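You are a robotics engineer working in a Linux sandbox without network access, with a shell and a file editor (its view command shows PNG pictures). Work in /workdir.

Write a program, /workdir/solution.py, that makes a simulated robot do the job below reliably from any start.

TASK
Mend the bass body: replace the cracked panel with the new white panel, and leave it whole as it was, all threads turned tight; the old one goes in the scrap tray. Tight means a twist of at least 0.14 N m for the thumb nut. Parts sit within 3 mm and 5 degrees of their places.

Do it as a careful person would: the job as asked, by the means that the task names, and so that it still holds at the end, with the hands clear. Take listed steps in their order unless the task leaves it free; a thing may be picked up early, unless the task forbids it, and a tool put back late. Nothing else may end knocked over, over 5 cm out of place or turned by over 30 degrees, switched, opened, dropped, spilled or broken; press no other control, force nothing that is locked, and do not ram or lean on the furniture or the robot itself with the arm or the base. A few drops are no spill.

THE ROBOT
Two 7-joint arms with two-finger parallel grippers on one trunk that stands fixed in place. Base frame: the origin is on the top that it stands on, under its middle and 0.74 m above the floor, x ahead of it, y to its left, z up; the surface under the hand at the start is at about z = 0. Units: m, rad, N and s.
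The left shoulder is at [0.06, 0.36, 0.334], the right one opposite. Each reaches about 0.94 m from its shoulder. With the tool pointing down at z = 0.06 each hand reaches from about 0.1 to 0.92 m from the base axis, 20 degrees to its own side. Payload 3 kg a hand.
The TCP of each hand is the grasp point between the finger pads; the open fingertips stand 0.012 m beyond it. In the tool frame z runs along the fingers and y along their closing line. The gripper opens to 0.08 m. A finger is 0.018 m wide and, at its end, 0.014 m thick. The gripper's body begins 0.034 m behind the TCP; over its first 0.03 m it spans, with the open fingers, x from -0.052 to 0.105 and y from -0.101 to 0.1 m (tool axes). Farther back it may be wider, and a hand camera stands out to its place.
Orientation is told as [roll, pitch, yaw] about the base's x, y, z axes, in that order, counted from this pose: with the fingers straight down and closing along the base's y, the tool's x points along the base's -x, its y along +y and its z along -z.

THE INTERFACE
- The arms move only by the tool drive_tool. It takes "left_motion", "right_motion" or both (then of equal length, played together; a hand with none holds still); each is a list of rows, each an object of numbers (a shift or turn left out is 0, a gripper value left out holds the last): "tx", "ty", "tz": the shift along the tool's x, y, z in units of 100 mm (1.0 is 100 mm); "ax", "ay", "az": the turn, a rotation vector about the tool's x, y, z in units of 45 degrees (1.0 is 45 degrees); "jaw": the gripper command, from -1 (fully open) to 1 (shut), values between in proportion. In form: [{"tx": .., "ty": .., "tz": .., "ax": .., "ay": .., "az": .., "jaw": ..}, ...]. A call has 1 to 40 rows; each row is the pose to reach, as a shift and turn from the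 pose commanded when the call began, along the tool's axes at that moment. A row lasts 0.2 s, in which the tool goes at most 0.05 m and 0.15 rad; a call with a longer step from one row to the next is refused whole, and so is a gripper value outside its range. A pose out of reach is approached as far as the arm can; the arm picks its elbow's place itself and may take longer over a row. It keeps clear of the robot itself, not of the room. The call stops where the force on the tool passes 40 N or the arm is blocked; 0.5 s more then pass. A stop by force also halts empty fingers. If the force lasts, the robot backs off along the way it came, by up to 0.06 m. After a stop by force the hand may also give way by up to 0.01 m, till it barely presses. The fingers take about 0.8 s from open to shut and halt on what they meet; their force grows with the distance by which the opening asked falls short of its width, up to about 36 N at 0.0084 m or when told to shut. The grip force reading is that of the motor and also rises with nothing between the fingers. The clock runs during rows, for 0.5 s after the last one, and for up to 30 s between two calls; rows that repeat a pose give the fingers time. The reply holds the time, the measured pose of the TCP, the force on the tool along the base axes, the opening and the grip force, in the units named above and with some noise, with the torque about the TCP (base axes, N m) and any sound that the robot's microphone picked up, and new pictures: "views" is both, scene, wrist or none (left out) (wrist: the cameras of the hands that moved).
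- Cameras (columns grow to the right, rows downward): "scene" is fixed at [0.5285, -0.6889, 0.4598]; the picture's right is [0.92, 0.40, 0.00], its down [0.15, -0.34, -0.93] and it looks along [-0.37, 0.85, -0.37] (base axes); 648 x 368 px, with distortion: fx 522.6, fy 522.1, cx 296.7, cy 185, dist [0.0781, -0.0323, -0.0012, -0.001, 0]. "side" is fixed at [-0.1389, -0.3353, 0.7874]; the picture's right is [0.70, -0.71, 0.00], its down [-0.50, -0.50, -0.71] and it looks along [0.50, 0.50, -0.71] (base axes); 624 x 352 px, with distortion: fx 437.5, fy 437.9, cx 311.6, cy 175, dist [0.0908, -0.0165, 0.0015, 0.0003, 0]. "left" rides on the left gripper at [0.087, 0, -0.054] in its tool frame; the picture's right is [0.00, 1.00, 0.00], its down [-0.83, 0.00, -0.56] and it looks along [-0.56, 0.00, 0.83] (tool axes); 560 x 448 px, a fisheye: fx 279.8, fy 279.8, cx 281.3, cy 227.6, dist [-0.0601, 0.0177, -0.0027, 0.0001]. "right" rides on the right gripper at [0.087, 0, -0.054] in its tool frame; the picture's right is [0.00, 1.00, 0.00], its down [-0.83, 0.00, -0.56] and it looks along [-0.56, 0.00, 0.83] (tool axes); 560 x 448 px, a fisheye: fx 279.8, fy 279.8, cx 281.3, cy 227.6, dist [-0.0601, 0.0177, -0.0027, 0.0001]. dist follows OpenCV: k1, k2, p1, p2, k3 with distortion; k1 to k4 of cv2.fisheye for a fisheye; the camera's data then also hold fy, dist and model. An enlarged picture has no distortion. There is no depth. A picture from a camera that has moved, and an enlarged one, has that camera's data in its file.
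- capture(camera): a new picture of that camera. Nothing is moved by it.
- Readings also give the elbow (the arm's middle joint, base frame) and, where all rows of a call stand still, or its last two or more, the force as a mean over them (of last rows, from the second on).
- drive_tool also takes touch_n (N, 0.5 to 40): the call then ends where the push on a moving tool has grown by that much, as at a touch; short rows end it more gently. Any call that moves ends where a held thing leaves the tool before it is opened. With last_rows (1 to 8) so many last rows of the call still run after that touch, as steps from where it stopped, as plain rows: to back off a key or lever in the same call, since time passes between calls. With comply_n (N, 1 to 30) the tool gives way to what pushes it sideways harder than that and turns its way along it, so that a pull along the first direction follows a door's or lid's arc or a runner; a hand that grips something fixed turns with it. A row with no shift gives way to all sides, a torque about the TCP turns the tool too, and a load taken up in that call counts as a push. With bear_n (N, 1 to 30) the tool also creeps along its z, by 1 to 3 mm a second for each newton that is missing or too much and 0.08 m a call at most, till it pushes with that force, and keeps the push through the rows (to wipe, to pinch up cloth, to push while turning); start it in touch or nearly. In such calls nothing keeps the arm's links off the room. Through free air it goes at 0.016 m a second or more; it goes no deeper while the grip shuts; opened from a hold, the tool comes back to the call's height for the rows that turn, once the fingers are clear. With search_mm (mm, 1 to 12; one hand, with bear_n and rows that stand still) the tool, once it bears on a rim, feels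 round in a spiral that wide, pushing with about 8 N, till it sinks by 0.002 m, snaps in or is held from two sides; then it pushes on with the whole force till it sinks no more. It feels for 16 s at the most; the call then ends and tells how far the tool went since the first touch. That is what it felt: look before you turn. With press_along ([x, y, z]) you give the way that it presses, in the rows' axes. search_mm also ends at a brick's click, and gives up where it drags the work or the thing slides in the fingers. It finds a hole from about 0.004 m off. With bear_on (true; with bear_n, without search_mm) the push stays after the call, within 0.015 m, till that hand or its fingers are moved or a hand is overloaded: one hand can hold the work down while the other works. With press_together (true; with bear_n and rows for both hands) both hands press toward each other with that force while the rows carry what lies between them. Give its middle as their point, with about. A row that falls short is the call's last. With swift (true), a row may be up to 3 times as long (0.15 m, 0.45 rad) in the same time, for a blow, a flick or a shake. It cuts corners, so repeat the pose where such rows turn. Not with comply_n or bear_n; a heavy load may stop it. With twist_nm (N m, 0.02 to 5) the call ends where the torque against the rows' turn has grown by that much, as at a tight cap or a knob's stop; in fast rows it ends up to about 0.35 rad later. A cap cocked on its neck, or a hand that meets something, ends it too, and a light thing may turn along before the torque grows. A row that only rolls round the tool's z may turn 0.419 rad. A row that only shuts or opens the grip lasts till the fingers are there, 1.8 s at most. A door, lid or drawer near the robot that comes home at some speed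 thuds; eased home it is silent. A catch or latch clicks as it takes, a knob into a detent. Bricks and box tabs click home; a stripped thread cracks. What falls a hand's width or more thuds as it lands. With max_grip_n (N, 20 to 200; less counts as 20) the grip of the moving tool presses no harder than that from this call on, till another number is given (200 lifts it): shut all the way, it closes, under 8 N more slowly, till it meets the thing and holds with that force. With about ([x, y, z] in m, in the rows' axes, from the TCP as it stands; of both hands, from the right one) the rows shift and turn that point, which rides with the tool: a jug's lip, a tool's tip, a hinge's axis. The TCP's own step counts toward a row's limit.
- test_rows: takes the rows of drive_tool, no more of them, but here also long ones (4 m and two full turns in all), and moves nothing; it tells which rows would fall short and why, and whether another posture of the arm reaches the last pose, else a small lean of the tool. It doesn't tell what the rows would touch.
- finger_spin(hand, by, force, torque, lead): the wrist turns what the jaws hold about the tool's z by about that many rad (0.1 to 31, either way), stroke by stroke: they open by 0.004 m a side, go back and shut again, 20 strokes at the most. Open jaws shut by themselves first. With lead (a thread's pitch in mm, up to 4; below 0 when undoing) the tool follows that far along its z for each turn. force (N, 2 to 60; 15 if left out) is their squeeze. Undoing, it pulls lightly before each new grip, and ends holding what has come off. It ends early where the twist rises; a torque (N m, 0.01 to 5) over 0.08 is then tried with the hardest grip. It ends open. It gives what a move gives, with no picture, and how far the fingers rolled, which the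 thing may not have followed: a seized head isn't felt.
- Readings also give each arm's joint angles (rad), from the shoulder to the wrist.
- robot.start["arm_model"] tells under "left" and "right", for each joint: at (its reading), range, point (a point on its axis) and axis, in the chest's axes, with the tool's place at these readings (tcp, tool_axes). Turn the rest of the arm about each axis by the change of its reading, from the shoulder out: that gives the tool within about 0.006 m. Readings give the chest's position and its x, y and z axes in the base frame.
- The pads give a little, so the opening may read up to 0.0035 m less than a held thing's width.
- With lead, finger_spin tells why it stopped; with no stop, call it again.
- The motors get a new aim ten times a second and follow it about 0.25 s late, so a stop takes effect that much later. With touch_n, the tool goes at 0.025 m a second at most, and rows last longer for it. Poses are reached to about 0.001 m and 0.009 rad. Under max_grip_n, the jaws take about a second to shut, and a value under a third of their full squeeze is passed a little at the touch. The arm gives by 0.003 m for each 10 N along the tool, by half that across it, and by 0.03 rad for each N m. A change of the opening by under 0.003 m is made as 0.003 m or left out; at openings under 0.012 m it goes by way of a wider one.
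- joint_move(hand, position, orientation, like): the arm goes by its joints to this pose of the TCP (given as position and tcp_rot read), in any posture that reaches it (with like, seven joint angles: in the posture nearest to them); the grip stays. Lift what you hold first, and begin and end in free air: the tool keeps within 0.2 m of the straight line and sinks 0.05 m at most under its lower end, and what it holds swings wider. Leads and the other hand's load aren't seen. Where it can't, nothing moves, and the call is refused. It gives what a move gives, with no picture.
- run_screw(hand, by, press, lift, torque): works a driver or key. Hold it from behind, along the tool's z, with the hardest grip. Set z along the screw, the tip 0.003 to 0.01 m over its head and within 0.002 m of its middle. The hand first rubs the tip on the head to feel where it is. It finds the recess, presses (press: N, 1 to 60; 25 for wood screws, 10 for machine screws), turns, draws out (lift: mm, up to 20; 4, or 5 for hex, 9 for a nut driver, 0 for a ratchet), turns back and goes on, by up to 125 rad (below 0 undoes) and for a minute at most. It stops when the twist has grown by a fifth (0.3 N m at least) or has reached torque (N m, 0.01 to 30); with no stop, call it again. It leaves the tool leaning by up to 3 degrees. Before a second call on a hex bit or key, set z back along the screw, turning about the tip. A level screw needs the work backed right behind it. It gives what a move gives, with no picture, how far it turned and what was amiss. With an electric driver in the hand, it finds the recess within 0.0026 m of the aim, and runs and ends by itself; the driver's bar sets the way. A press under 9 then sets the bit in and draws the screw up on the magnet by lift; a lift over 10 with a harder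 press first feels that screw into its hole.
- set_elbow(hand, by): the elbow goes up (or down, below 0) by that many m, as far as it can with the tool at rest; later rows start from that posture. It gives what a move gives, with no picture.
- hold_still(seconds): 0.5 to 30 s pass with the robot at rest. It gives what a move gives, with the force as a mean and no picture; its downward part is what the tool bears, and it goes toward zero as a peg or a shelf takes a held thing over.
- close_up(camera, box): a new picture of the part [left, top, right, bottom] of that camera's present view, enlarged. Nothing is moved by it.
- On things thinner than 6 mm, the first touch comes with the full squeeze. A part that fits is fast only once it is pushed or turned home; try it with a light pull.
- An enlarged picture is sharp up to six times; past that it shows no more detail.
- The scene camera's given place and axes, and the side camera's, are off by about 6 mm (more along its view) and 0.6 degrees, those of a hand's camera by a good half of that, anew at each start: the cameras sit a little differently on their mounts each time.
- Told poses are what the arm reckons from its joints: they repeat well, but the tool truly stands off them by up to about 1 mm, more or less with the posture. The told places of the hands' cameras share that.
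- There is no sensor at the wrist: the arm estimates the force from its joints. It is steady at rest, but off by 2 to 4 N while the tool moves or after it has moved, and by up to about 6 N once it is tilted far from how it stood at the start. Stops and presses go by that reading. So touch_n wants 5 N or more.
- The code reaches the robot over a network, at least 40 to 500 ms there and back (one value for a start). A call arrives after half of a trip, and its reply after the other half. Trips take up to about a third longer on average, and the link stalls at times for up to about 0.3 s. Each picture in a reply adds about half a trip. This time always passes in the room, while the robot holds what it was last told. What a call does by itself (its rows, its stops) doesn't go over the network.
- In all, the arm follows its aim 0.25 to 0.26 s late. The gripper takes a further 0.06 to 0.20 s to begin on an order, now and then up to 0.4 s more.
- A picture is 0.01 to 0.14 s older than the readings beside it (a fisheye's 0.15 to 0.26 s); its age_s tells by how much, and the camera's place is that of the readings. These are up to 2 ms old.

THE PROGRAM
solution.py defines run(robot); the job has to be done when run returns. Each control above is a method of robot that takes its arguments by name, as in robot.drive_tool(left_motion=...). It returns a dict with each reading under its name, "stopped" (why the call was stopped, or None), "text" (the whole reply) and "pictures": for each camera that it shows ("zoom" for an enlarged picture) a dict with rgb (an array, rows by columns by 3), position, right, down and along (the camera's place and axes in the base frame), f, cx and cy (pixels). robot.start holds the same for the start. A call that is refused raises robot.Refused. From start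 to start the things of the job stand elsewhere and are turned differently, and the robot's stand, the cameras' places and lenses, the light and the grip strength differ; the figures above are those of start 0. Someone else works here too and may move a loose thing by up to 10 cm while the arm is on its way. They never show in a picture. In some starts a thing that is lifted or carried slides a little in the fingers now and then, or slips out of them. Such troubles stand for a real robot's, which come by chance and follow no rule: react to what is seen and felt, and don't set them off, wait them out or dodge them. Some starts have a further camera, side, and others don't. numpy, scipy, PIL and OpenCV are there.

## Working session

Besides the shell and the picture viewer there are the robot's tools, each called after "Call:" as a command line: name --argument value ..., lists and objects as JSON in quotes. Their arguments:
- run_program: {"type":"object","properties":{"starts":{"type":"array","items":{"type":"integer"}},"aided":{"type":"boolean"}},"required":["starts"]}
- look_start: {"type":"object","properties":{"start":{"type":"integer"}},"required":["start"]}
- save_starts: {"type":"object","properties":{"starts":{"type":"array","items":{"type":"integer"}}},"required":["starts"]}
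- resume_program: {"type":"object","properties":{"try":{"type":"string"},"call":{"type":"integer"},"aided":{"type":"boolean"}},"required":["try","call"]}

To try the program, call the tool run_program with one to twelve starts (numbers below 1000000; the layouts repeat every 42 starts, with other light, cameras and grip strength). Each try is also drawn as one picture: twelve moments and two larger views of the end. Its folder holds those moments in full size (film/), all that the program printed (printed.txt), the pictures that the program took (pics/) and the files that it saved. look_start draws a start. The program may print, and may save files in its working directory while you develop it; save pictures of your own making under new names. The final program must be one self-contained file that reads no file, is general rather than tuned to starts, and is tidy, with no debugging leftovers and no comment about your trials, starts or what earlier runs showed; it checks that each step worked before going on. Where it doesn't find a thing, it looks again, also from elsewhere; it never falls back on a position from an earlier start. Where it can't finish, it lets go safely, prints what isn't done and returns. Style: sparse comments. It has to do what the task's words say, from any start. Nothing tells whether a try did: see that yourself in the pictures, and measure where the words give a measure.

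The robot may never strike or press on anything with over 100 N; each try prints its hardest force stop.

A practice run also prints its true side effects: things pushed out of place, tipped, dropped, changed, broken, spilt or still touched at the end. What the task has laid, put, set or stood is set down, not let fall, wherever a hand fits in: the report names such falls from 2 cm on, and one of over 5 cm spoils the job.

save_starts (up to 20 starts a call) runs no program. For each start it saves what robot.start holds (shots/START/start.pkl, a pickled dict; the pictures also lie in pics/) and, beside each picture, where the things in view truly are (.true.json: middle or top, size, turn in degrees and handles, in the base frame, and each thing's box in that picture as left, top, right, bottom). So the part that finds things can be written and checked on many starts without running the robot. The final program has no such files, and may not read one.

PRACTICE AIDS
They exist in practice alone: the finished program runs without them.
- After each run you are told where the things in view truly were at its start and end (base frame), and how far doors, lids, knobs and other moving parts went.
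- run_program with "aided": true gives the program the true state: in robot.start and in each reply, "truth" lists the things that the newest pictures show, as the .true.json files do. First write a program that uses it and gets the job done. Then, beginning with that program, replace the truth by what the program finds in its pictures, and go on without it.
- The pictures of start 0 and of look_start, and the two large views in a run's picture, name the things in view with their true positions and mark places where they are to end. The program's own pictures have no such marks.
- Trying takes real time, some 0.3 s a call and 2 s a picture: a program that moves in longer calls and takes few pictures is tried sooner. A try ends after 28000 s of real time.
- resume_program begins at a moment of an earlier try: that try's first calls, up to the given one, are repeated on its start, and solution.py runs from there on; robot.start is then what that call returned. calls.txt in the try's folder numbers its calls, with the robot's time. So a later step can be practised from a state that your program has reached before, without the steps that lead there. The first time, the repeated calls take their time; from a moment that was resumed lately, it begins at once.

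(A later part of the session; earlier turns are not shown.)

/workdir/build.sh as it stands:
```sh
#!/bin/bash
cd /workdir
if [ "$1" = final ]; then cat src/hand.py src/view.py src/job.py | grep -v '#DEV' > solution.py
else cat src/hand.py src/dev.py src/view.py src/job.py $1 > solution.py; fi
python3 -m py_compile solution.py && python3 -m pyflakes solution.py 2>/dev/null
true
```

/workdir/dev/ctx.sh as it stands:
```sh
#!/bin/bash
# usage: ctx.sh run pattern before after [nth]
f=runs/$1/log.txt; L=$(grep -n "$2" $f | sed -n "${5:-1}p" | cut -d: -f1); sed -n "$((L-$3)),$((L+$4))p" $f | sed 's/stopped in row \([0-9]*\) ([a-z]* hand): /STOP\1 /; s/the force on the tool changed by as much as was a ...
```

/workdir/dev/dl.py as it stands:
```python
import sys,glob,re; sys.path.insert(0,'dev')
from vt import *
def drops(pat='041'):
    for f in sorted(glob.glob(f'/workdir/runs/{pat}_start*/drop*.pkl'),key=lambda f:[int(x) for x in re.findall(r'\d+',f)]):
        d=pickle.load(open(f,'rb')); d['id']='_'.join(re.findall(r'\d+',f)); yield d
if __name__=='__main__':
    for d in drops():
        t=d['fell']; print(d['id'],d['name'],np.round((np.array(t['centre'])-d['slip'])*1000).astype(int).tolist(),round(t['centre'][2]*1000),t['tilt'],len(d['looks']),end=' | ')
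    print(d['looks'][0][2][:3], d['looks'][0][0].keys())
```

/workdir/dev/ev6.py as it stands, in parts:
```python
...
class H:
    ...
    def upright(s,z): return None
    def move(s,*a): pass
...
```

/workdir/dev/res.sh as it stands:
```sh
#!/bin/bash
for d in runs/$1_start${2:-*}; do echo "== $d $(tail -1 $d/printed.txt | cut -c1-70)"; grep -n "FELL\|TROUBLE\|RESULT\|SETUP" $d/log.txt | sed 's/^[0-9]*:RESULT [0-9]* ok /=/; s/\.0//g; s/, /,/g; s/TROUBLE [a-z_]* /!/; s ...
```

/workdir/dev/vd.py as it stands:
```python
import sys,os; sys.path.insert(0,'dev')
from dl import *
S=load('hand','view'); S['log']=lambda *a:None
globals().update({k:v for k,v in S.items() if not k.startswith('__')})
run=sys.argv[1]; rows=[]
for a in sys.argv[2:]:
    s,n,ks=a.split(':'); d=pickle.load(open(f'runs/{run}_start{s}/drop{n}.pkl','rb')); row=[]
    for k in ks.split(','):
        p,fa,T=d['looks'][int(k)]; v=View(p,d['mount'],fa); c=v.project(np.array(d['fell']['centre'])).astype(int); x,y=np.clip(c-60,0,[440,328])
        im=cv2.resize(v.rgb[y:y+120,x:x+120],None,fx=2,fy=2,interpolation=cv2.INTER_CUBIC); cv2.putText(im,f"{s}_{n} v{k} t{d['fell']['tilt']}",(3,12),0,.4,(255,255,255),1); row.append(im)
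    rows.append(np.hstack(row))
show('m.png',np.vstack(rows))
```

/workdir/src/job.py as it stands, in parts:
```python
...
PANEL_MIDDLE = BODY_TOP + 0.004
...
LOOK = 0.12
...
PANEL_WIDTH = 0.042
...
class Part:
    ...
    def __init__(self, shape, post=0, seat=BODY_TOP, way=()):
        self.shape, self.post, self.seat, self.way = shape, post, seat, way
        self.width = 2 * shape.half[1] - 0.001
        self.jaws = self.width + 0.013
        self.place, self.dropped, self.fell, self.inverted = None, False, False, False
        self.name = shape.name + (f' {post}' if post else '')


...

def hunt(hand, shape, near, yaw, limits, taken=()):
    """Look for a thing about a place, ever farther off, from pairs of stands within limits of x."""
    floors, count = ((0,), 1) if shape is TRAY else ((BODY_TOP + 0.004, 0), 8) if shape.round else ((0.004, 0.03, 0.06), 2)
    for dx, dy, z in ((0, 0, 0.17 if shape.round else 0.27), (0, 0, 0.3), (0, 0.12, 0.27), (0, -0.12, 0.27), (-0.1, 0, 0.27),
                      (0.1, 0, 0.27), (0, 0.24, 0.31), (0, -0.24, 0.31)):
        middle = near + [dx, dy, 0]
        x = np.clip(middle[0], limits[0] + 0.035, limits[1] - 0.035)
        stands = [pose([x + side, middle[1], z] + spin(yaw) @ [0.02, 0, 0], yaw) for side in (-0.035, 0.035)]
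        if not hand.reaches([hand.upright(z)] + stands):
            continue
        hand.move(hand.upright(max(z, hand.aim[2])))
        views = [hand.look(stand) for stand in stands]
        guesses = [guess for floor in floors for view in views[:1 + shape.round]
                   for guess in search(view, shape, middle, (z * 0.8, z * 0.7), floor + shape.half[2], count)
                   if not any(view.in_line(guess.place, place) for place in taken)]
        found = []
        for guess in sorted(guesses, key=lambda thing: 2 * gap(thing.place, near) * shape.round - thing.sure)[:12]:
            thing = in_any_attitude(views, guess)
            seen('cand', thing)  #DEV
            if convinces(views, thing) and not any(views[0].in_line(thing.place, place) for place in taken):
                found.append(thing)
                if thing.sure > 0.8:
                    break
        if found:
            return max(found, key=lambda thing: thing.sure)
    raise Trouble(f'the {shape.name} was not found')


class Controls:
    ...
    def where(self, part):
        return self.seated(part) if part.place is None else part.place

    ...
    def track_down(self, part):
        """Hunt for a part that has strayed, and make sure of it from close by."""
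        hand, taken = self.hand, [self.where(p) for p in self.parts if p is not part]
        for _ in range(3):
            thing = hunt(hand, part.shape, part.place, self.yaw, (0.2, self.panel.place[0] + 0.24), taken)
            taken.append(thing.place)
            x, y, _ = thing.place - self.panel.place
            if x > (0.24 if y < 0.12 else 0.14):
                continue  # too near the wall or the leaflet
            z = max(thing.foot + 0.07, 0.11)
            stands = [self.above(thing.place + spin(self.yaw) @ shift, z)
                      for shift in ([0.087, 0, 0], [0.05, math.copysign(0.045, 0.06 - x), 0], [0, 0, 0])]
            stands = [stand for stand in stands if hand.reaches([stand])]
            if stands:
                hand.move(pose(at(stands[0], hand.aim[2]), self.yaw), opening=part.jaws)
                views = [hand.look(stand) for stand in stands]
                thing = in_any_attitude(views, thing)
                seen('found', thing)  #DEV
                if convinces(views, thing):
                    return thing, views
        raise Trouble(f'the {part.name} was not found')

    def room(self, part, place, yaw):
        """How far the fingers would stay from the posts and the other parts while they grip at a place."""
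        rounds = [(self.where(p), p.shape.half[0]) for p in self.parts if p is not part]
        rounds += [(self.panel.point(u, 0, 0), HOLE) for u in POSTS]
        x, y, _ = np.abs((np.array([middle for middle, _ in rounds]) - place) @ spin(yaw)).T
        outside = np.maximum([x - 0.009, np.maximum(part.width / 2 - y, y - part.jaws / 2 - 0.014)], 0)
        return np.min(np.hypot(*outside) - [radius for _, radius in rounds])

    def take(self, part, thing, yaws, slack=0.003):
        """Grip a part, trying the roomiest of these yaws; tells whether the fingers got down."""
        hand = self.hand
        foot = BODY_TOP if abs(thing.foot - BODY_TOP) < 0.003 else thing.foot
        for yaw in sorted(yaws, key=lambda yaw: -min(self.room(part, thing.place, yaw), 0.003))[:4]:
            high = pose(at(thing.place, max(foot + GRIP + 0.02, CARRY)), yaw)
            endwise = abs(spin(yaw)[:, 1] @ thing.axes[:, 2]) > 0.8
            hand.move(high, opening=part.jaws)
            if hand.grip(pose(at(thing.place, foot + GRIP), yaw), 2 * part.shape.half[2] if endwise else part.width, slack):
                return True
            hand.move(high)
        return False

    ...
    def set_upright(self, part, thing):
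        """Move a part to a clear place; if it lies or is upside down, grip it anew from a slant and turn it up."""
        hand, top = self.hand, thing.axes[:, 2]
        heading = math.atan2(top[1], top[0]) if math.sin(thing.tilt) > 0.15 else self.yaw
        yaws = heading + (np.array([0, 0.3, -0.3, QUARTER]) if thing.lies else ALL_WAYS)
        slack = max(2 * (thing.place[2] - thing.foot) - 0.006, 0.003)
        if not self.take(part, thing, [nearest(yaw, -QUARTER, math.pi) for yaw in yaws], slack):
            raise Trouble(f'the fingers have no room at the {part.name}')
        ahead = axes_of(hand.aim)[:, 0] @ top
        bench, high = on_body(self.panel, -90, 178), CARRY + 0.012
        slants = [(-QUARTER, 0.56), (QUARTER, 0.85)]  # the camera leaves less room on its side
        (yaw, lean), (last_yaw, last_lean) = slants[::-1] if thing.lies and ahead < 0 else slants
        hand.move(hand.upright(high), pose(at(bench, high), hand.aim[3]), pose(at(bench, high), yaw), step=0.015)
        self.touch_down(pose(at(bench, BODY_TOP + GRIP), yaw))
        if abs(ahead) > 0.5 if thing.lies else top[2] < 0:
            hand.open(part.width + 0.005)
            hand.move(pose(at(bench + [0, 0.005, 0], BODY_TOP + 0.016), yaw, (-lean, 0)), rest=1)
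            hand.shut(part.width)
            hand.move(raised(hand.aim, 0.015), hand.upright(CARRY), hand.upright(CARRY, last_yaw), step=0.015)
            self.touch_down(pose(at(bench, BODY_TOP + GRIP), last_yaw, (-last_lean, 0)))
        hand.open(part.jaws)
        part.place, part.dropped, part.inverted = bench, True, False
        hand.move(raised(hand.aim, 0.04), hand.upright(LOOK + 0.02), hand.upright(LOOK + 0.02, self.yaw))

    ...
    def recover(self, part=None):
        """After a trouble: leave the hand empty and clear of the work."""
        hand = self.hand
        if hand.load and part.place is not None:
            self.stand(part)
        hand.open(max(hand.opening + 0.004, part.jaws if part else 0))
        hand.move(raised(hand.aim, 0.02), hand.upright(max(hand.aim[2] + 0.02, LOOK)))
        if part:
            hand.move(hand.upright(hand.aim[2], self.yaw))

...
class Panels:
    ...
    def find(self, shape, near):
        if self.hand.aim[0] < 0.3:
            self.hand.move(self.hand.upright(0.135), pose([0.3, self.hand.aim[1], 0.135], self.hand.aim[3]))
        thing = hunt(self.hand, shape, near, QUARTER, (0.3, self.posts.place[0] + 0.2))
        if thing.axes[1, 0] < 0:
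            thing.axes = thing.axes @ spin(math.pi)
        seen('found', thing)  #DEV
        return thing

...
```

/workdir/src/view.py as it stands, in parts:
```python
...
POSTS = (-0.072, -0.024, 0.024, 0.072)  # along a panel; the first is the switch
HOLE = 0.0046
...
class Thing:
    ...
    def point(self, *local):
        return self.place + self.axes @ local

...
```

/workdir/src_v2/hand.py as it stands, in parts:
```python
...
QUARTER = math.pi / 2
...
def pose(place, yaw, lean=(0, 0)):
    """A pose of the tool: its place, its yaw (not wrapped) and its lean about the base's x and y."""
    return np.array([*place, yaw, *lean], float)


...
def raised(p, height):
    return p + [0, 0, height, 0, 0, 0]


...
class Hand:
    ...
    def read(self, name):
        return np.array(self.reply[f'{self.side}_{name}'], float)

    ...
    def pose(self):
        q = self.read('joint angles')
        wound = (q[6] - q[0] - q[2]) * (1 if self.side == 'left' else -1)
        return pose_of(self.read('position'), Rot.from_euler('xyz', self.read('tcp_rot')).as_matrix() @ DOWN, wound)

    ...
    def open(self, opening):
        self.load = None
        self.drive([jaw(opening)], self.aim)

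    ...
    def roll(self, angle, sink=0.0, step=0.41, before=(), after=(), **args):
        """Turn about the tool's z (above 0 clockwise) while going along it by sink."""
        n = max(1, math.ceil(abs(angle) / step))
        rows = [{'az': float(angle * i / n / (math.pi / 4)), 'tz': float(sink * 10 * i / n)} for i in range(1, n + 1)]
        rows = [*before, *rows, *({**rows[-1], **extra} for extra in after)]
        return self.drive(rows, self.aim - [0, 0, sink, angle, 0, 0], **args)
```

```bash
cd /workdir && python3 - <<'EOF'
p='src/job.py'; s=open(p).read()
def rep(a,b):
    global s
    assert s.count(a)==1,(s.count(a),a)
    s=s.replace(a,b)
rep('''def hunt(hand, shape, near, yaw, limits, taken=()):
    """Look for a thing about a place, ever farther off, from pairs of stands within limits of x."""''',
'''def hunt(hand, shape, near, yaw, limits, taken=()):
    """Look for a thing about a place, ever farther off, from pairs of stands whose middle keeps within limits."""''')
rep('''        x = np.clip(middle[0], limits[0] + 0.035, limits[1] - 0.035)
        stands = [pose([x + side, middle[1], z] +''','''        x, y = np.clip(middle[:2], *limits)
        stands = [pose([x + side, y, z] +''')
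rep('''        hand, taken = self.hand, [self.where(p) for p in self.parts if p is not part]
        for _ in range(3):
            thing = hunt(hand, part.shape, part.place, self.yaw, (0.2, self.panel.place[0] + 0.24), taken)''',
'''        hand, taken = self.hand, [self.where(p) for p in self.parts if p is not part]
        for _ in range(3):
            thing = hunt(hand, part.shape, part.place, self.yaw, ((0.235, -0.22), (self.panel.place[0] + 0.205, 0.6)), taken)''')
rep("thing = hunt(self.hand, shape, near, QUARTER, (0.3, self.posts.place[0] + 0.2))",
    "thing = hunt(self.hand, shape, near, QUARTER, ((0.335, -0.6), (self.posts.place[0] + 0.165, 0.6)))")
rep('''    def room(self, part, place, yaw):
        """How far the fingers would stay from the posts and the other parts while they grip at a place."""
        rounds = [(self.where(p), p.shape.half[0]) for p in self.parts if p is not part]
        rounds += [(self.panel.point(u, 0, 0), HOLE) for u in POSTS]
''','''    def room(self, part, place, yaw):
        """How far the fingers would stay from the posts, the panel and the other parts while they grip at a place."""
        rounds = [(self.where(p), p.shape.half[0]) for p in self.parts if p is not part]
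        rounds += [(self.panel.point(u, 0, 0), HOLE) for u in POSTS]
        if place[2] < PANEL_MIDDLE + 0.0055:
            rounds += [(self.panel.point(u, 0, 0), PANEL_WIDTH / 2) for u in np.linspace(-0.08, 0.08, 17)]
''')
rep('''        for yaw in sorted(yaws, key=lambda yaw: -min(self.room(part, thing.place, yaw), 0.003))[:4]:
            high''','''        yaws = sorted(yaws, key=lambda yaw: -min(self.room(part, thing.place, yaw), 0.003))[:4]
        for yaw in np.roll(yaws, -part.misses):
            part.misses += 1
            high''')
rep('''else part.width, slack):
                return True''','''else part.width, slack):
                part.misses = 0
                return True''')
rep("        self.name = shape.name + (f' {post}' if post else '')","        self.name, self.misses = shape.name + (f' {post}' if post else ''), 0")
rep("slack = max(2 * (thing.place[2] - thing.foot) - 0.006, 0.003)","slack = max(thing.place[2] - thing.foot - 0.001, 0.003)  # the fingertips must get down to its middle")
rep('''        hand.move(raised(hand.aim, 0.02), hand.upright(max(hand.aim[2] + 0.02, LOOK)))
        if part:''','''        if hand.aim[2] < 0.2:
            hand.move(raised(hand.aim, 0.02), hand.upright(max(hand.aim[2] + 0.02, LOOK)))
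        if part:''')
open(p,'w').write(s)
EOF
./build.sh src/t9.py; grep -n "limits" src/job.py
```

```text
66:def hunt(hand, shape, near, yaw, limits, taken=()):
67:    """Look for a thing about a place, ever farther off, from pairs of stands whose middle keeps within limits."""
72:        x, y = np.clip(middle[:2], *limits)
```

Call:
run_program --starts '[101,105,107,110,114,118,119,120]' --aided true

```text
start 101: the program ran to its end; ended at 2213 s after 738 calls; force stops 0; side effects: none; picture: runs/044_start101/film.png
truly, at the start (base frame, m): white panel middle [0.223, 0.175, 0.012], turned -90.0 degrees; thumb nut middle [0.254, -0.041, 0.056], turned -90.0 degrees; dome knob middle [0.254, -0.041, 0.071], turned -90.0 degrees; thumb nut middle [0.254, -0.089, 0.056], turned -90.0 degrees; dome knob middle [0.254, -0.089, 0.071], turned -90.0 degrees; thumb nut middle [0.254, -0.137, 0.056], turned -90.0 degrees; dome knob middle [0.254, -0.137, 0.071], turned -90.0 degrees; switch tip middle [0.254, -0.185, 0.067], turned -90.0 degrees; cracked panel middle [0.254, -0.113, 0.048], turned -90.0 degrees; scrap tray top [0.342, 0.2, 0.004], turned -86.0 degrees; leaflet middle [0.545, 0.263, 0.133], turned -85.0 degrees; bass body middle [0.349, -0.19, 0.038], turned -90.0 degrees; scrap tray middle [0.342, 0.2, 0.013], turned -86.0 degrees
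truly, at the end (base frame, m): white panel middle [0.223, 0.175, 0.012], turned -90.0 degrees; thumb nut middle [0.254, -0.041, 0.056], turned -90.0 degrees; dome knob middle [0.38, 0.0, 0.053], turned -180.0 degrees; thumb nut middle [0.254, -0.089, 0.056], turned -90.0 degrees; dome knob middle [0.38, -0.037, 0.053], turned -90.0 degrees; thumb nut middle [0.258, -0.127, 0.062], turned -20.0 degrees; dome knob middle [0.379, -0.072, 0.053], turned -92.0 degrees; switch tip middle [0.427, -0.029, 0.054], turned -44.0 degrees; cracked panel middle [0.254, -0.113, 0.048], turned -90.0 degrees; scrap tray top [0.342, 0.2, 0.004], turned -86.0 degrees; scrap tray middle [0.342, 0.2, 0.013], turned -86.0 degrees; leaflet middle [0.545, 0.263, 0.133], turned -85.0 degrees; bass body middle [0.349, -0.19, 0.038], turned -90.0 degrees; patch plug middle [0.291, -0.621, 0.007], turned 132.0 degrees; patch plug middle [0.249, -0.621, 0.007], turned 8.0 degrees
Trying again, as the thumb nut was not found.
Trying again, as the thumb nut 1 was not found.
Trying again, as the thumb nut was not found.
Trying again, as the thumb nut was not found.
Trying again, as the thumb nut was not found.
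Trying again, as the thumb nut was not found.
Trying again, as the thumb nut was not found.
failed 7 the thumb nut was not found

start 105: the program ran to its end; ended at 3396 s after 1735 calls; force stops 3, the hardest at 40 N; side effects: none; picture: runs/044_start105/film.png
truly, at the start (base frame, m): white panel middle [0.224, 0.277, 0.012], turned -91.0 degrees; thumb nut middle [0.254, 0.059, 0.056], turned -90.0 degrees; dome knob middle [0.254, 0.059, 0.071], turned -90.0 degrees; thumb nut middle [0.254, 0.011, 0.056], turned -90.0 degrees; dome knob middle [0.254, 0.011, 0.071], turned -90.0 degrees; thumb nut middle [0.254, -0.037, 0.056], turned -90.0 degrees; dome knob middle [0.254, -0.037, 0.071], turned -90.0 degrees; switch tip middle [0.254, -0.085, 0.067], turned -90.0 degrees; cracked panel middle [0.254, -0.013, 0.048], turned -90.0 degrees; scrap tray top [0.321, 0.295, 0.004], turned -86.0 degrees; leaflet middle [0.567, 0.367, 0.133], turned -93.0 degrees; scrap tray middle [0.321, 0.295, 0.013], turned -86.0 degrees; bass body middle [0.349, -0.09, 0.038], turned -90.0 degrees
truly, at the end (base frame, m): white panel middle [0.252, -0.007, 0.048], turned -91.0 degrees; thumb nut middle [0.253, 0.065, 0.056], turned 166.0 degrees; dome knob middle [0.253, 0.065, 0.071], turned -146.0 degrees; thumb nut middle [0.253, 0.017, 0.056], turned -120.0 degrees; dome knob middle [0.253, 0.017, 0.071], turned 2.0 degrees; thumb nut middle [0.252, -0.031, 0.056], turned -19.0 degrees; dome knob middle [0.252, -0.031, 0.071], turned -38.0 degrees; switch tip middle [0.167, -0.093, 0.009], turned -125.0 degrees; cracked panel middle [0.322, 0.296, 0.008], turned -86.0 degrees; scrap tray top [0.321, 0.295, 0.004], turned -86.0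 degrees; bass body middle [0.346, -0.085, 0.038], turned -91.0 degrees; scrap tray middle [0.321, 0.295, 0.013], turned -86.0 degrees; patch plug middle [0.291, -0.521, 0.007], turned 132.0 degrees; patch plug middle [0.249, -0.521, 0.007], turned 8.0 degrees; patch lead middle [0.27, -0.638, 0.003]; power plug middle [0.207, -0.528, 0.006], turned 8.0 degrees
Trying again, as the left hand met something.
Trying again, as the thumb nut was not found.
Trying again, as the thumb nut 3 is upside down.
Trying again, as the thumb nut 1 is upside down.
Trying again, as the dome knob 1 was not found.
Trying again, as the left hand cannot reach there.
Trying again, as the switch tip does not snap home.
Trying again, as the switch tip does not snap home.
Trying again, as the switch tip does not snap home.
Trying again, as the switch tip does not snap home.
Trying again, as the switch tip does not snap home.
Trying again, as the switch tip does not snap home.
Trying again, as the switch tip does not snap home.
failed 18 the switch tip is not seated

start 107: the program ran to its end; ended at 3291 s after 1490 calls; force stops 0; side effects: none; picture: runs/044_start107/film.png
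truly, at the start (base frame, m): white panel middle [0.223, 0.175, 0.012], turned -90.0 degrees; thumb nut middle [0.254, -0.041, 0.056], turned -90.0 degrees; dome knob middle [0.254, -0.041, 0.071], turned -90.0 degrees; thumb nut middle [0.254, -0.089, 0.056], turned -90.0 degrees; dome knob middle [0.254, -0.089, 0.071], turned -90.0 degrees; thumb nut middle [0.254, -0.137, 0.056], turned -90.0 degrees; dome knob middle [0.254, -0.137, 0.071], turned -90.0 degrees; switch tip middle [0.254, -0.185, 0.067], turned -90.0 degrees; cracked panel middle [0.254, -0.113, 0.048], turned -90.0 degrees; scrap tray top [0.34, 0.231, 0.004], turned -96.0 degrees; leaflet middle [0.555, 0.267, 0.133], turned -88.0 degrees; scrap tray middle [0.34, 0.231, 0.013], turned -96.0 degrees; bass body middle [0.349, -0.19, 0.038], turned -90.0 degrees
truly, at the end (base frame, m): white panel middle [0.254, -0.109, 0.048], turned -90.0 degrees; thumb nut middle [0.255, -0.038, 0.056], turned 21.0 degrees; dome knob middle [0.255, -0.038, 0.071], turned -69.0 degrees; thumb nut middle [0.255, -0.086, 0.056], turned 166.0 degrees; dome knob middle [0.255, -0.086, 0.071], turned 116.0 degrees; thumb nut middle [0.254, -0.134, 0.056], turned 175.0 degrees; dome knob middle [0.254, -0.134, 0.071], turned 167.0 degrees; switch tip middle [0.254, -0.182, 0.067], turned -96.0 degrees; cracked panel middle [0.341, 0.233, 0.008], turned -96.0 degrees; scrap tray top [0.34, 0.231, 0.004], turned -96.0 degrees; bass body middle [0.349, -0.187, 0.038], turned -91.0 degrees; patch plug middle [0.291, -0.621, 0.007], turned 132.0 degrees; patch plug middle [0.249, -0.621, 0.007], turned 8.0 degrees
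Trying again, as a part slipped from the fingers.
Trying again, as the thumb nut 3 is upside down.
ok

start 110: the program ran to its end; ended at 2615 s after 1391 calls; force stops 0; side effects: none; picture: runs/044_start110/film.png
truly, at the start (base frame, m): white panel middle [0.223, 0.175, 0.012], turned -90.0 degrees; thumb nut middle [0.254, -0.041, 0.056], turned -90.0 degrees; dome knob middle [0.254, -0.041, 0.071], turned -90.0 degrees; thumb nut middle [0.254, -0.089, 0.056], turned -90.0 degrees; dome knob middle [0.254, -0.089, 0.071], turned -90.0 degrees; thumb nut middle [0.254, -0.137, 0.056], turned -90.0 degrees; dome knob middle [0.254, -0.137, 0.071], turned -90.0 degrees; switch tip middle [0.254, -0.185, 0.067], turned -90.0 degrees; cracked panel middle [0.254, -0.113, 0.048], turned -90.0 degrees; scrap tray top [0.329, 0.217, 0.004], turned -82.0 degrees; leaflet middle [0.561, 0.266, 0.133], turned -87.0 degrees; bass body middle [0.349, -0.19, 0.038], turned -90.0 degrees; scrap tray middle [0.329, 0.217, 0.013], turned -82.0 degrees
truly, at the end (base frame, m): white panel middle [0.255, -0.112, 0.048], turned -90.0 degrees; thumb nut middle [0.255, -0.04, 0.056], turned 83.0 degrees; dome knob middle [0.255, -0.04, 0.071], turned 3.0 degrees; thumb nut middle [0.255, -0.088, 0.056], turned -4.0 degrees; dome knob middle [0.255, -0.088, 0.071], turned -133.0 degrees; thumb nut middle [0.254, -0.136, 0.056], turned 175.0 degrees; dome knob middle [0.254, -0.136, 0.071], turned -27.0 degrees; switch tip middle [0.254, -0.184, 0.066], turned 21.0 degrees; cracked panel middle [0.332, 0.216, 0.008], turned -82.0 degrees; scrap tray top [0.329, 0.217, 0.004], turned -82.0 degrees; bass body middle [0.349, -0.189, 0.038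], turned -90.0 degrees; patch plug middle [0.291, -0.621, 0.007], turned 132.0 degrees; patch plug middle [0.249, -0.621, 0.007], turned 8.0 degrees; scrap tray middle [0.329, 0.217, 0.013], turned -82.0 degrees
Trying again, as the thumb nut 3 is upside down.
ok

start 114: the program ran to its end; ended at 151 s after 94 calls; force stops 0; side effects: none; picture: runs/044_start114/film.png
truly, at the start (base frame, m): white panel middle [0.223, 0.125, 0.012], turned -90.0 degrees; thumb nut middle [0.254, -0.091, 0.056], turned -90.0 degrees; dome knob middle [0.254, -0.091, 0.071], turned -90.0 degrees; thumb nut middle [0.254, -0.139, 0.056], turned -90.0 degrees; dome knob middle [0.254, -0.139, 0.071], turned -90.0 degrees; thumb nut middle [0.254, -0.187, 0.056], turned -90.0 degrees; dome knob middle [0.254, -0.187, 0.071], turned -90.0 degrees; switch tip middle [0.254, -0.235, 0.067], turned -90.0 degrees; cracked panel middle [0.254, -0.163, 0.048], turned -90.0 degrees; scrap tray top [0.347, 0.139, 0.004], turned -95.0 degrees; leaflet middle [0.554, 0.217, 0.133], turned -92.0 degrees; bass body middle [0.349, -0.24, 0.038], turned -90.0 degrees; scrap tray middle [0.347, 0.139, 0.013], turned -95.0 degrees
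truly, at the end (base frame, m): white panel middle [0.223, 0.125, 0.012], turned -90.0 degrees; thumb nut middle [0.254, -0.091, 0.056], turned -90.0 degrees; dome knob middle [0.254, -0.091, 0.071], turned -90.0 degrees; thumb nut middle [0.254, -0.139, 0.056], turned -90.0 degrees; dome knob middle [0.254, -0.139, 0.071], turned -90.0 degrees; thumb nut middle [0.254, -0.187, 0.056], turned -90.0 degrees; dome knob middle [0.254, -0.187, 0.071], turned -90.0 degrees; switch tip middle [0.432, -0.258, 0.054], turned -31.0 degrees; cracked panel middle [0.254, -0.163, 0.048], turned -90.0 degrees; scrap tray top [0.347, 0.139, 0.004], turned -95.0 degrees; bass body middle [0.349, -0.24, 0.038], turned -90.0 degrees; patch plug middle [0.291, -0.671, 0.007], turned 132.0 degrees; patch plug middle [0.249, -0.671, 0.007], turned 8.0 degrees; power plug middle [0.207, -0.678, 0.006], turned 8.0 degrees
Trying again, as the left hand cannot reach there.
Trying again, as the left hand cannot reach there.
Trying again, as the left hand cannot reach there.
Trying again, as the left hand cannot reach there.
Trying again, as the left hand cannot reach there.
Trying again, as the left hand cannot reach there.
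Trying again, as the left hand cannot reach there.
failed 1 the left hand cannot reach there

start 118: the program ran to its end; ended at 2440 s after 1181 calls; force stops 0; side effects: none; picture: runs/044_start118/film.png
truly, at the start (base frame, m): white panel middle [0.273, 0.175, 0.012], turned -90.0 degrees; thumb nut middle [0.304, -0.041, 0.056], turned -90.0 degrees; dome knob middle [0.304, -0.041, 0.071], turned -90.0 degrees; thumb nut middle [0.304, -0.089, 0.056], turned -90.0 degrees; dome knob middle [0.304, -0.089, 0.071], turned -90.0 degrees; thumb nut middle [0.304, -0.137, 0.056], turned -90.0 degrees; dome knob middle [0.304, -0.137, 0.071], turned -90.0 degrees; switch tip middle [0.304, -0.185, 0.067], turned -90.0 degrees; cracked panel middle [0.304, -0.113, 0.048], turned -90.0 degrees; scrap tray top [0.422, 0.198, 0.004], turned -94.0 degrees; leaflet middle [0.603, 0.268, 0.133], turned -92.0 degrees; scrap tray middle [0.422, 0.198, 0.013], turned -94.0 degrees; bass body middle [0.399, -0.19, 0.038], turned -90.0 degrees
truly, at the end (base frame, m): white panel middle [0.302, -0.112, 0.048], turned -90.0 degrees; thumb nut middle [0.303, -0.04, 0.056], turned 144.0 degrees; dome knob middle [0.303, -0.04, 0.071], turned -89.0 degrees; thumb nut middle [0.303, -0.088, 0.056], turned 65.0 degrees; dome knob middle [0.303, -0.088, 0.071], turned -179.0 degrees; thumb nut middle [0.303, -0.136, 0.056], turned -22.0 degrees; dome knob middle [0.303, -0.136, 0.071], turned -90.0 degrees; switch tip middle [0.303, -0.184, 0.067], turned -160.0 degrees; cracked panel middle [0.423, 0.198, 0.008], turned -94.0 degrees; scrap tray top [0.422, 0.198, 0.004], turned -94.0 degrees; bass body middle [0.398, -0.189, 0.038], turned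 -90.0 degrees; patch plug middle [0.341, -0.621, 0.007], turned 132.0 degrees; patch plug middle [0.299, -0.621, 0.007], turned 8.0 degrees; power plug middle [0.257, -0.628, 0.006], turned 8.0 degrees; scrap tray middle [0.422, 0.198, 0.013], turned -94.0 degrees; power plug middle [0.215, -0.628, 0.006], turned 98.0 degrees
ok

start 119: the program ran to its end; ended at 2926 s after 1535 calls; force stops 1, the hardest at 40 N; side effects: none; picture: runs/044_start119/film.png
truly, at the start (base frame, m): white panel middle [0.273, 0.125, 0.012], turned -90.0 degrees; thumb nut middle [0.304, -0.091, 0.056], turned -90.0 degrees; dome knob middle [0.304, -0.091, 0.071], turned -90.0 degrees; thumb nut middle [0.304, -0.139, 0.056], turned -90.0 degrees; dome knob middle [0.304, -0.139, 0.071], turned -90.0 degrees; thumb nut middle [0.304, -0.187, 0.056], turned -90.0 degrees; dome knob middle [0.304, -0.187, 0.071], turned -90.0 degrees; switch tip middle [0.304, -0.235, 0.067], turned -90.0 degrees; cracked panel middle [0.304, -0.163, 0.048], turned -90.0 degrees; scrap tray top [0.417, 0.148, 0.004], turned -88.0 degrees; leaflet middle [0.602, 0.207, 0.133], turned -92.0 degrees; bass body middle [0.399, -0.24, 0.038], turned -90.0 degrees; scrap tray middle [0.417, 0.148, 0.013], turned -88.0 degrees
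truly, at the end (base frame, m): white panel middle [0.304, -0.163, 0.048], turned -90.0 degrees; thumb nut middle [0.304, -0.09, 0.056], turned 126.0 degrees; dome knob middle [0.304, -0.09, 0.071], turned 178.0 degrees; thumb nut middle [0.304, -0.138, 0.056], turned 146.0 degrees; dome knob middle [0.304, -0.138, 0.071], turned -110.0 degrees; thumb nut middle [0.304, -0.186, 0.056], turned 86.0 degrees; dome knob middle [0.304, -0.186, 0.071], turned -37.0 degrees; switch tip middle [0.304, -0.234, 0.067], turned 46.0 degrees; cracked panel middle [0.419, 0.148, 0.008], turned -88.0 degrees; scrap tray top [0.417, 0.148, 0.004], turned -88.0 degrees; bass body middle [0.399, -0.239, 0.038], turned -90.0 degrees; patch plug middle [0.341, -0.671, 0.007], turned 132.0 degrees; patch plug middle [0.299, -0.671, 0.007], turned 8.0 degrees; scrap tray middle [0.417, 0.148, 0.013], turned -88.0 degrees; power plug middle [0.257, -0.678, 0.006], turned 8.0 degrees
Trying again, as the thumb nut 2 is upside down.
Trying again, as a part slipped from the fingers.
Trying again, as the grasp missed.
Trying again, as the grasp missed.
Trying again, as the thumb nut 2 is upside down.
ok

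start 120: the program ran to its end; ended at 3142 s after 1465 calls; force stops 0; side effects: none; picture: runs/044_start120/film.png
truly, at the start (base frame, m): white panel middle [0.223, 0.175, 0.012], turned -90.0 degrees; thumb nut middle [0.254, -0.041, 0.056], turned -90.0 degrees; dome knob middle [0.254, -0.041, 0.071], turned -90.0 degrees; thumb nut middle [0.254, -0.089, 0.056], turned -90.0 degrees; dome knob middle [0.254, -0.089, 0.071], turned -90.0 degrees; thumb nut middle [0.254, -0.137, 0.056], turned -90.0 degrees; dome knob middle [0.254, -0.137, 0.071], turned -90.0 degrees; switch tip middle [0.254, -0.185, 0.067], turned -90.0 degrees; cracked panel middle [0.254, -0.113, 0.048], turned -90.0 degrees; scrap tray top [0.347, 0.205, 0.004], turned -92.0 degrees; leaflet middle [0.536, 0.26, 0.133], turned -87.0 degrees; bass body middle [0.349, -0.19, 0.038], turned -90.0 degrees; scrap tray middle [0.347, 0.205, 0.013], turned -92.0 degrees
truly, at the end (base frame, m): white panel middle [0.257, -0.109, 0.048], turned -91.0 degrees; thumb nut middle [0.259, -0.037, 0.056], turned -98.0 degrees; dome knob middle [0.259, -0.037, 0.071], turned 4.0 degrees; thumb nut middle [0.258, -0.085, 0.056], turned 50.0 degrees; dome knob middle [0.258, -0.085, 0.071], turned -151.0 degrees; thumb nut middle [0.257, -0.133, 0.056], turned 104.0 degrees; dome knob middle [0.257, -0.133, 0.071], turned -99.0 degrees; switch tip middle [0.256, -0.181, 0.066], turned 165.0 degrees; cracked panel middle [0.35, 0.206, 0.008], turned -92.0 degrees; scrap tray top [0.347, 0.205, 0.004], turned -92.0 degrees; bass body middle [0.351, -0.187, 0.038], turned -91.0 degrees; patch plug middle [0.291, -0.621, 0.007], turned 132.0 degrees; scrap tray middle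 [0.347, 0.205, 0.013], turned -92.0 degrees; patch plug middle [0.249, -0.621, 0.007], turned 8.0 degrees
Trying again, as the thumb nut 3 does not get tight.
Trying again, as the thumb nut 3 is upside down.
Trying again, as a part slipped from the fingers.
Trying again, as the thumb nut 2 does not get tight.
Trying again, as the thumb nut 2 does not get tight.
Trying again, as the thumb nut 2 is upside down.
ok
```

```bash
cd /workdir; grep -c "RESULT.*ok" runs/044*/log.txt | cut -d: -f2 | tr '\n' ' '; for s in 101 105 114 119 120; do dev/res.sh 044 $s | sed 's/[0-9]*:[0-9]* [a-z]* *[0-9]* \[[-0-9,]*\]t[0-9]* =[0-9]\{1,2\} //g; s/[0-9]*:[0-9]* [a-z]* *[0-9]* \[[-0-9,]*\]t[0-9]* =1[0-9][0-9] //g'; done; python3 dev/vd.py 044 101:7:0,1,2,3
```

```text
6 17 18 18 0 18 18 18 == runs/044_start101 failed 7 the thumb nut was not found
414:7 nut 1 [4,11,14]t90 557:!nut was not found 727:!nut 1 was not found 896:!nut was not found 1078:!nut was not found 1221:!nut was not found 1362:!nut was not found 1503:!nut was not found 1645:!nut was not found 1646:RESULT 7 FAILED nut was not found 
== runs/044_start105 failed 18 the switch tip is not seated
126:2 tip [4,-15,11]t90 151:!left hand met something =108 605:7 nut 1 [11,10,14]t90 764:!nut was not found =331 1327:12 nut 3 [45,24,0]t180 1357:!nut 3 is upside down =263 1562:14 nut 1 [14,22,8]t180 1592:!nut 1 is upside down =267 1802:17 knob 1 [51,18,6]t90 1946:!knob 1 was not found 2014:!left hand cannot reach there =391 2129:18 tip [2,-9,26]t53 2145:!tip does not snap home 2171:!tip does not snap home 2197:!tip does not snap home 2223:!tip does not snap home 2249:!tip does not snap home 2275:!tip does not snap home 2301:!tip does not snap home 2337:!tip is not seated 2338:RESULT 18 FAILED tip is not seated 
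== runs/044_start114 failed 1 the left hand cannot reach there
48:1 tip [-4,-14,11]t90 96:!left hand cannot reach there 99:!left hand cannot reach there 102:!left hand cannot reach there 105:!left hand cannot reach there 108:!left hand cannot reach there 111:!left hand cannot reach there 114:!left hand cannot reach there 117:!left hand cannot reach there 118:RESULT 1 FAILED left hand cannot reach there 
== runs/044_start119 ok
1126:13 nut 2 [12,9,8]t180 1156:!nut 2 is upside down 1235:!a part slipped from fingers 1261:!grasp missed 1298:!grasp missed 1459:!nut 2 is upside down =681 
== runs/044_start120 ok
898:12 nut 3 [10,8,13]t152 990:!nut 3 does not get tight 1006:!nut 3 is upside down 1026:!a part slipped from fingers =614 1168:13 nut 2 [18,12,8]t180 1238:!nut 2 does not get tight 1297:!nut 2 does not get tight 1313:!nut 2 is upside down =867 
```

View /workdir/v/m.png

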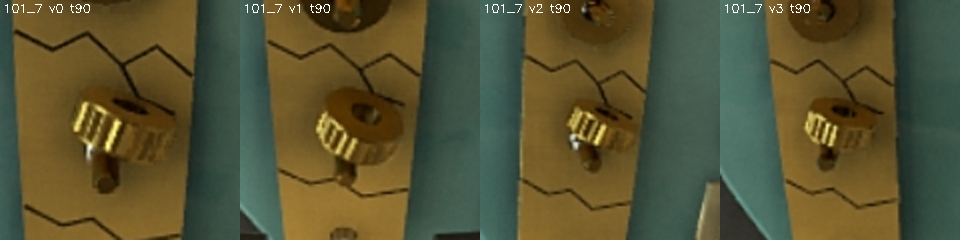

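```bash
cd /workdir && for a in "101 7 150" "105 7 170" "105 17 230"; do set -- $a; echo "-- $a"; W=150 dev/ctx.sh 044_start$1 "FELL $2 " 0 $3 | grep "SEE found\|SEE cand" | awk '/found/ || /err \[-?[0-9]\.[0-9],-?[0-9]\.[0-9],/' | cut -c5-125 | head -7; done; echo; W=210 dev/ctx.sh 044_start114 "cannot reach" 12 3 | sed 's/F \[[^]]*\] Mz [-0-9.]* //'; grep -m1 -A0 "short" runs/044_start114/log.txt | cut -c100-400
```

```text
-- 101 7 150
cand thumb nut [0.2643,-0.135,0.0509] yaw -71.1 tilt 82 sure 0.62 sw -0.05 err [6.3,-8.0,-11.1] true yaw -20.0 tilt 90
cand thumb nut [0.264,-0.134,0.0486] yaw -89.8 tilt 54 sure 0.58 sw -0.07 err [6.0,-7.0,-13.4] true yaw -20.0 tilt 90
found thumb nut [0.263,-0.1355,0.0636] yaw -90.3 tilt 51 sure 0.39 sw 0.04 err [5.0,-8.5,1.6] true yaw -20.0 tilt 90
-- 105 7 170
cand thumb nut [0.2641,-0.0213,0.0499] yaw -45.4 tilt 58 sure 0.61 sw 0.06 err [-0.9,3.7,-12.1] true yaw 166.0 tilt 90
cand thumb nut [0.2639,-0.0211,0.051] yaw -47.8 tilt 58 sure 0.64 sw 0.01 err [-1.1,3.9,-11.0] true yaw 166.0 tilt 90
found thumb nut [0.2642,-0.0229,0.0545] yaw 48.6 tilt 32 sure 0.34 sw 0.06 err [-0.8,2.1,-7.5] true yaw 166.0 tilt 90
cand thumb nut [0.2683,-0.0249,0.0591] yaw 142.5 tilt 83 sure 0.79 sw -0.0 err [3.3,0.1,-2.9] true yaw 166.0 tilt 90
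cand thumb nut [0.2692,-0.0282,0.0416] yaw 173.5 tilt 80 sure 0.74 sw 0.02 err [4.2,-3.2,-20.4] true yaw 166.0 tilt 90
cand thumb nut [0.2649,-0.0225,0.0438] yaw 0.0 tilt 0 sure 0.49 sw -0.03 err [-0.1,2.5,-18.2] true yaw 166.0 tilt 90
-- 105 17 230
cand dome knob [0.3047,-0.014,0.0521] yaw 139.2 tilt 26 sure 0.74 sw 0.04 err [2.7,-2.0,-1.9] true yaw 173.0 tilt 90
cand dome knob [0.3046,-0.014,0.052] yaw 133.0 tilt 26 sure 0.75 sw 0.12 err [2.6,-2.0,-2.0] true yaw 173.0 tilt 90
cand dome knob [0.303,-0.0139,0.0515] yaw 167.5 tilt 57 sure 0.75 sw -0.0 err [1.0,-1.9,-2.5] true yaw 173.0 tilt 90
found dome knob [0.3036,-0.014,0.0517] yaw 129.2 tilt 41 sure 0.38 sw 0.03 err [1.6,-2.0,-2.3] true yaw 173.0 tilt 90
found dome knob [0.358,0.1348,0.0026] yaw -5.8 tilt 96 sure 0.47 sw 0.22 err [105.0,70.8,-68.4] true yaw -146.0 tilt 0
found dome knob [0.3503,0.135,0.0027] yaw 17.1 tilt 103 sure 0.45 sw 0.29 err [97.3,71.0,-68.3] true yaw -146.0 tilt 0
cand dome knob [0.3048,-0.0141,0.0529] yaw 140.9 tilt 27 sure 0.79 sw -0.2 err [2.8,-2.1,-1.1] true yaw 173.0 tilt 90

 #71 t128.9 l [0.432,-0.253,0.0623] [-1.573,-0.559,-0.002] op 0.0259 0.0 
 #72 t131.1 l [0.4323,-0.2533,0.1401] [-1.573,-0.004,0.003] op 0.0259 0.0 
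 #73 test every row is in reach
 #74 t132.0 l [0.4329,-0.2531,0.1698] [-1.572,0.0,0.004] op 0.0259 0.0 
 #75 t133.4 l [0.3978,-0.2401,0.1698] [-1.572,0.0,0.004] op 0.0259 0.1 wrist 
 #76 t134.9 l [0.4676,-0.2398,0.1697] [-1.572,0.0,0.004] op 0.0259 0.0 wrist 
SEE cand switch tip [0.4201,-0.2904,0.0109] yaw 135.2 tilt 35 sure 0.42 sw 0.1 err [-11.9,-32.4,-43.1] true yaw -31.0 tilt 0
SEE cand switch tip [0.4315,-0.258,0.0549] yaw 0.0 tilt 0 sure 0.99 sw -0.03 err [-0.5,-0.0,0.9] true yaw -31.0 tilt 0
 #77 test every row is in reach
 #78 test every row is in reach
 #79 test every row is in reach
 #80 t138.2 l [0.4353,-0.3335,0.1693] [-1.571,0.002,-0.002] op 0.0259 0.0 ['left hand out of reach,approached as far as the arm can: row 4 (row 4: the arm would meet the other arm; short
TROUBLE take_off the left hand cannot reach there
 #81 t139.2 l [0.4344,-0.3339,0.1698] [-1.571,-0.0,-0.002] op 0.0299 0.1 
 #82 t140.0 l [0.4345,-0.3338,0.1719] [-1.571,-0.0,-0.002] op 0.0299 0.1 ['left hand out of reach,approached as far as the arm can: row 1 (row 1: the arm would meet the other arm; short
TROUBLE take_off the left hand cannot reach there
9 0.0  ['left hand out of reach, approached as far as the arm can: row 4 (row 4: the arm would meet the other arm; short by 0.012 m and 0.0 rad)'] 
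```

```bash
cd /workdir && W=190 dev/ctx.sh 044_start105 "FELL 18 " 0 32 | sed 's/Mz [-0-9.]* //' | grep -v "test\|watch"| cut -c1-160; echo ...; W=190 dev/ctx.sh 044_start105 "is not seated" 22 0 | sed 's/Mz [-0-9.]* //' | grep -v "test\|watch" | cut -c1-170
```

```text
FELL 18 switch tip [2.0,-9.0,26.0] 172.0 53
 #1577 t3056.6 l [0.2499,-0.0794,0.0881] [-1.587,-0.002,-0.002] F [-1.1,2.0,0.4] op 0.0258 0.0 
 #1578 t3057.6 l [0.2499,-0.0792,0.1198] [-1.587,-0.002,-0.002] F [-0.3,1.2,-0.5] op 0.0258 0.0 
 #1579 t3058.3 l [0.2501,-0.0794,0.1197] [-1.587,-0.002,-0.002] F [-0.3,1.3,-0.5] op 0.0258 0.1 
 #1580 t3059.7 l [0.2497,-0.1182,0.1196] [-1.585,0.002,-0.002] F [-0.6,2.4,-0.3] op 0.0258 0.1 wrist 
 #1581 t3061.2 l [0.2508,-0.0668,0.1199] [-1.585,-0.0,-0.002] F [-1.2,0.7,0.6] op 0.0258 0.0 wrist 
SEE on post switch tip [0.2509,-0.0811,0.0741] yaw 0.0 tilt 0 sure 0.61 sw -0.04 err [-1.1,5.9,0.1] true yaw 172.0 tilt 53
 #1582 t3062.0 l [0.2514,-0.081,0.098] [-1.585,0.002,-0.002] F [-1.2,1.9,0.9] op 0.0258 0.0 
 #1583 t3063.0 l [0.2511,-0.0808,0.0982] [-1.585,-0.0,-0.002] F [-0.6,1.6,0.6] op 0.0258 0.1 
 #1584 t3064.6 l [0.2513,-0.0812,0.0786] [-1.585,-0.0,-0.002] F [-0.1,2.9,0.4] op 0.0258 0.0 10 
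 #1585 t3065.6 l [0.2513,-0.0812,0.0787] [-1.585,-0.0,-0.002] F [-0.2,2.6,0.5] op 0.0127 40.1 
 #1586 t3067.4 l [0.2512,-0.0817,0.0775] [-1.585,0.005,0.004] F [-0.1,1.4,2.7] op 0.0127 40.2 22 STOP6 touch HELD switch tip [-6,0,4] y171 t54
THREAD switch tip 0.0775 False
 #1587 t3074.3 l [0.2511,-0.0817,0.0778] [-1.586,0.002,-0.012] F [-0.6,1.8,2.3] op 0.0127 40.4 28 5 STOP2 it sank and bears again,or is held from two sides; the
THREAD probe 0.0778 False
TROUBLE put_on the switch tip does not snap home
 #1588 t3078.1 l [0.425,0.0767,0.0962] [-1.587,0.002,0.002] F [-1.3,1.0,0.9] op 0.0127 40.5 HELD switch tip [-7,0,5] y171 t54
 #1589 t3079.1 l [0.4251,0.0762,0.0732] [-1.587,0.002,-0.0] F [0.8,1.2,0.5] op 0.0127 40.3 HELD switch tip [-6,0,5] y171 t54
 #1590 t3081.4 l [0.4248,0.0761,0.0604] [-1.587,0.002,-0.0] F [0.2,2.2,1.2] op 0.0127 40.2 5 STOP9 touch HELD switch tip [-6,0,4] y171 t54
 #1591 t3082.6 l [0.4248,0.0762,0.0603] [-1.587,0.002,0.002] F [0.0,2.2,1.0] op 0.0258 0.0 
 #1592 t3084.0 l [0.4245,0.0764,0.1197] [-1.587,0.002,-0.0] F [0.8,0.9,-0.5] op 0.0258 0.0 wrist 
SEE stood switch tip [0.4237,0.0727,0.054] yaw 0.0 tilt 0 sure 0.66 sw -0.03 err [-0.3,8.7,3.0] true yaw 177.0 tilt 90
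 #1593 t3085.3 l [0.4245,0.0764,0.1196] [-1.587,0.002,-0.0] F [0.9,0.9,-0.3] op 0.0298 0.1 
 #1594 t3086.3 l [0.4243,0.0763,0.14] [-1.587,0.002,-0.0] F [0.8,1.7,-0.4] op 0.0298 0.2 
 #1595 t3087.1 l [0.4243,0.0762,0.1399] [-1.587,0.002,-0.0] F [0.7,1.6,-0.4] op 0.0298 0.0 
 #1596 t3089.7 l [0.25,-0.1184,0.1203] [-1.585,-0.007,0.0] F [-0.8,1.5,0.3] op 0.0258 0.1 wrist 
 #1597 t3091.9 l [0.4226,-0.0137,0.1206] [-1.587,-0.002,-0.002] F [-0.4,1.3,0.7] op 0.0258 0.0 wrist 
 #1598 t3093.6 l [0.4232,0.0721,0.1202] [-1.587,-0.002,-0.002] F [-0.5,2.0,-1.2] op 0.0258 0.0 wrist 
SEE standing switch tip [0.4235,0.068,0.0542] yaw 0.0 tilt 0 sure 0.63 sw 0.06 err [-0.5,4.0,3.2] true yaw 177.0 tilt 90
 #1599 t3094.4 l [0.4236,0.0677,0.0976] [-1.587,0.0,0.0] F [-1.2,3.0,-0.2] op 0.0258 0.1 
 #1600 t3095.4 l [0.4234,0.068,0.0967] [-1.586,0.0,0.002] F [-0.3,1.8,0.0] op 0.0258 0.0 
...
SEE standing switch tip [0.4232,0.081,0.0548] yaw 0.0 tilt 0 sure 0.64 sw -0.07 err [-0.8,4.0,3.8] true yaw 177.0 tilt 89
 #1719 t3357.9 l [0.4215,0.0851,0.0969] [-1.616,0.003,-0.003] F [-0.5,2.5,0.2] op 0.0258 0.0 
 #1720 t3358.9 l [0.4215,0.085,0.097] [-1.616,0.003,-0.003] F [-0.8,2.8,0.1] op 0.0258 0.1 
 #1721 t3360.1 l [0.4215,0.0851,0.097] [-1.616,0.003,-0.003] F [-0.8,2.7,0.1] op 0.0258 0.2 
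 #1722 t3361.3 l [0.4215,0.0851,0.097] [-1.616,0.003,-0.003] F [-0.7,2.7,0.1] op 0.0258 0.0 
 #1723 t3363.5 l [0.4216,0.0847,0.0584] [-1.616,0.003,-0.003] F [0.0,1.2,-0.5] op 0.0258 0.1 10 
 #1724 t3364.4 l [0.4216,0.0848,0.0581] [-1.616,0.003,-0.003] F [-0.3,1.5,-0.9] op 0.0127 39.8 
 #1725 t3365.8 l [0.4212,0.0853,0.0966] [-1.616,0.003,-0.003] F [0.0,1.6,-1.3] op 0.0127 40.3 HELD switch tip [-7,0,7] y178 t89
 #1726 t3369.4 l [0.2445,-0.0651,0.0965] [-1.616,0.003,-0.005] F [-0.6,1.4,-0.7] op 0.0127 39.9 HELD switch tip [-8,1,6] y178 t89
 #1727 t3370.4 l [0.2449,-0.0652,0.0933] [-1.616,0.003,-0.003] F [-0.8,2.5,-0.3] op 0.0127 39.6 HELD switch tip [-8,0,6] y178 t89
 #1728 t3371.6 l [0.245,-0.0651,0.0933] [-1.616,0.003,-0.003] F [-0.8,2.4,-0.3] op 0.0127 40.4 HELD switch tip [-8,0,6] y178 t89
 #1729 t3372.7 l [0.245,-0.0652,0.0933] [-1.616,0.003,-0.003] F [-0.9,2.5,-0.3] op 0.0127 40.5 HELD switch tip [-8,0,6] y178 t89
 #1730 t3376.9 l [0.2433,-0.0653,0.0668] [-1.623,-0.002,-0.005] F [-4.1,3.0,3.2] op 0.0127 39.5 22 STOP18 touch HELD switch tip [-8,0,7] y177 t88
THREAD switch tip 0.0668 False
 #1731 t3389.7 l [0.2362,-0.0576,0.0655] [-1.616,-0.002,-0.004] F [-2.1,0.8,7.5] op 0.0127 39.0 28 5 HELD switch tip [-7,0,7] y177 t88
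THREAD probe 0.0655 False
 #1732 t3391.3 l [0.2365,-0.0577,0.0656] [-1.614,-0.002,-0.004] F [-0.3,2.0,0.1] op 0.0256 0.1 
 #1733 t3392.5 l [0.2359,-0.0554,0.1162] [-1.614,-0.002,-0.004] F [-0.3,1.1,-0.6] op 0.0256 0.2 
 #1734 t3394.0 l [0.2341,-0.0998,0.1158] [-1.614,-0.002,-0.004] F [-0.3,2.2,-0.7] op 0.0256 0.2 wrist 
 #1735 t3395.5 l [0.2363,-0.0474,0.116] [-1.614,-0.002,-0.004] F [0.2,1.0,-0.4] op 0.0256 0.1 wrist 
SEE on post switch tip [0.25,-0.0781,0.067] yaw 0.0 tilt 0 sure 0.0 sw 0.0 err [83.0,14.9,58.0] true yaw -125.0 tilt 88
TROUBLE put_on the switch tip is not seated
```

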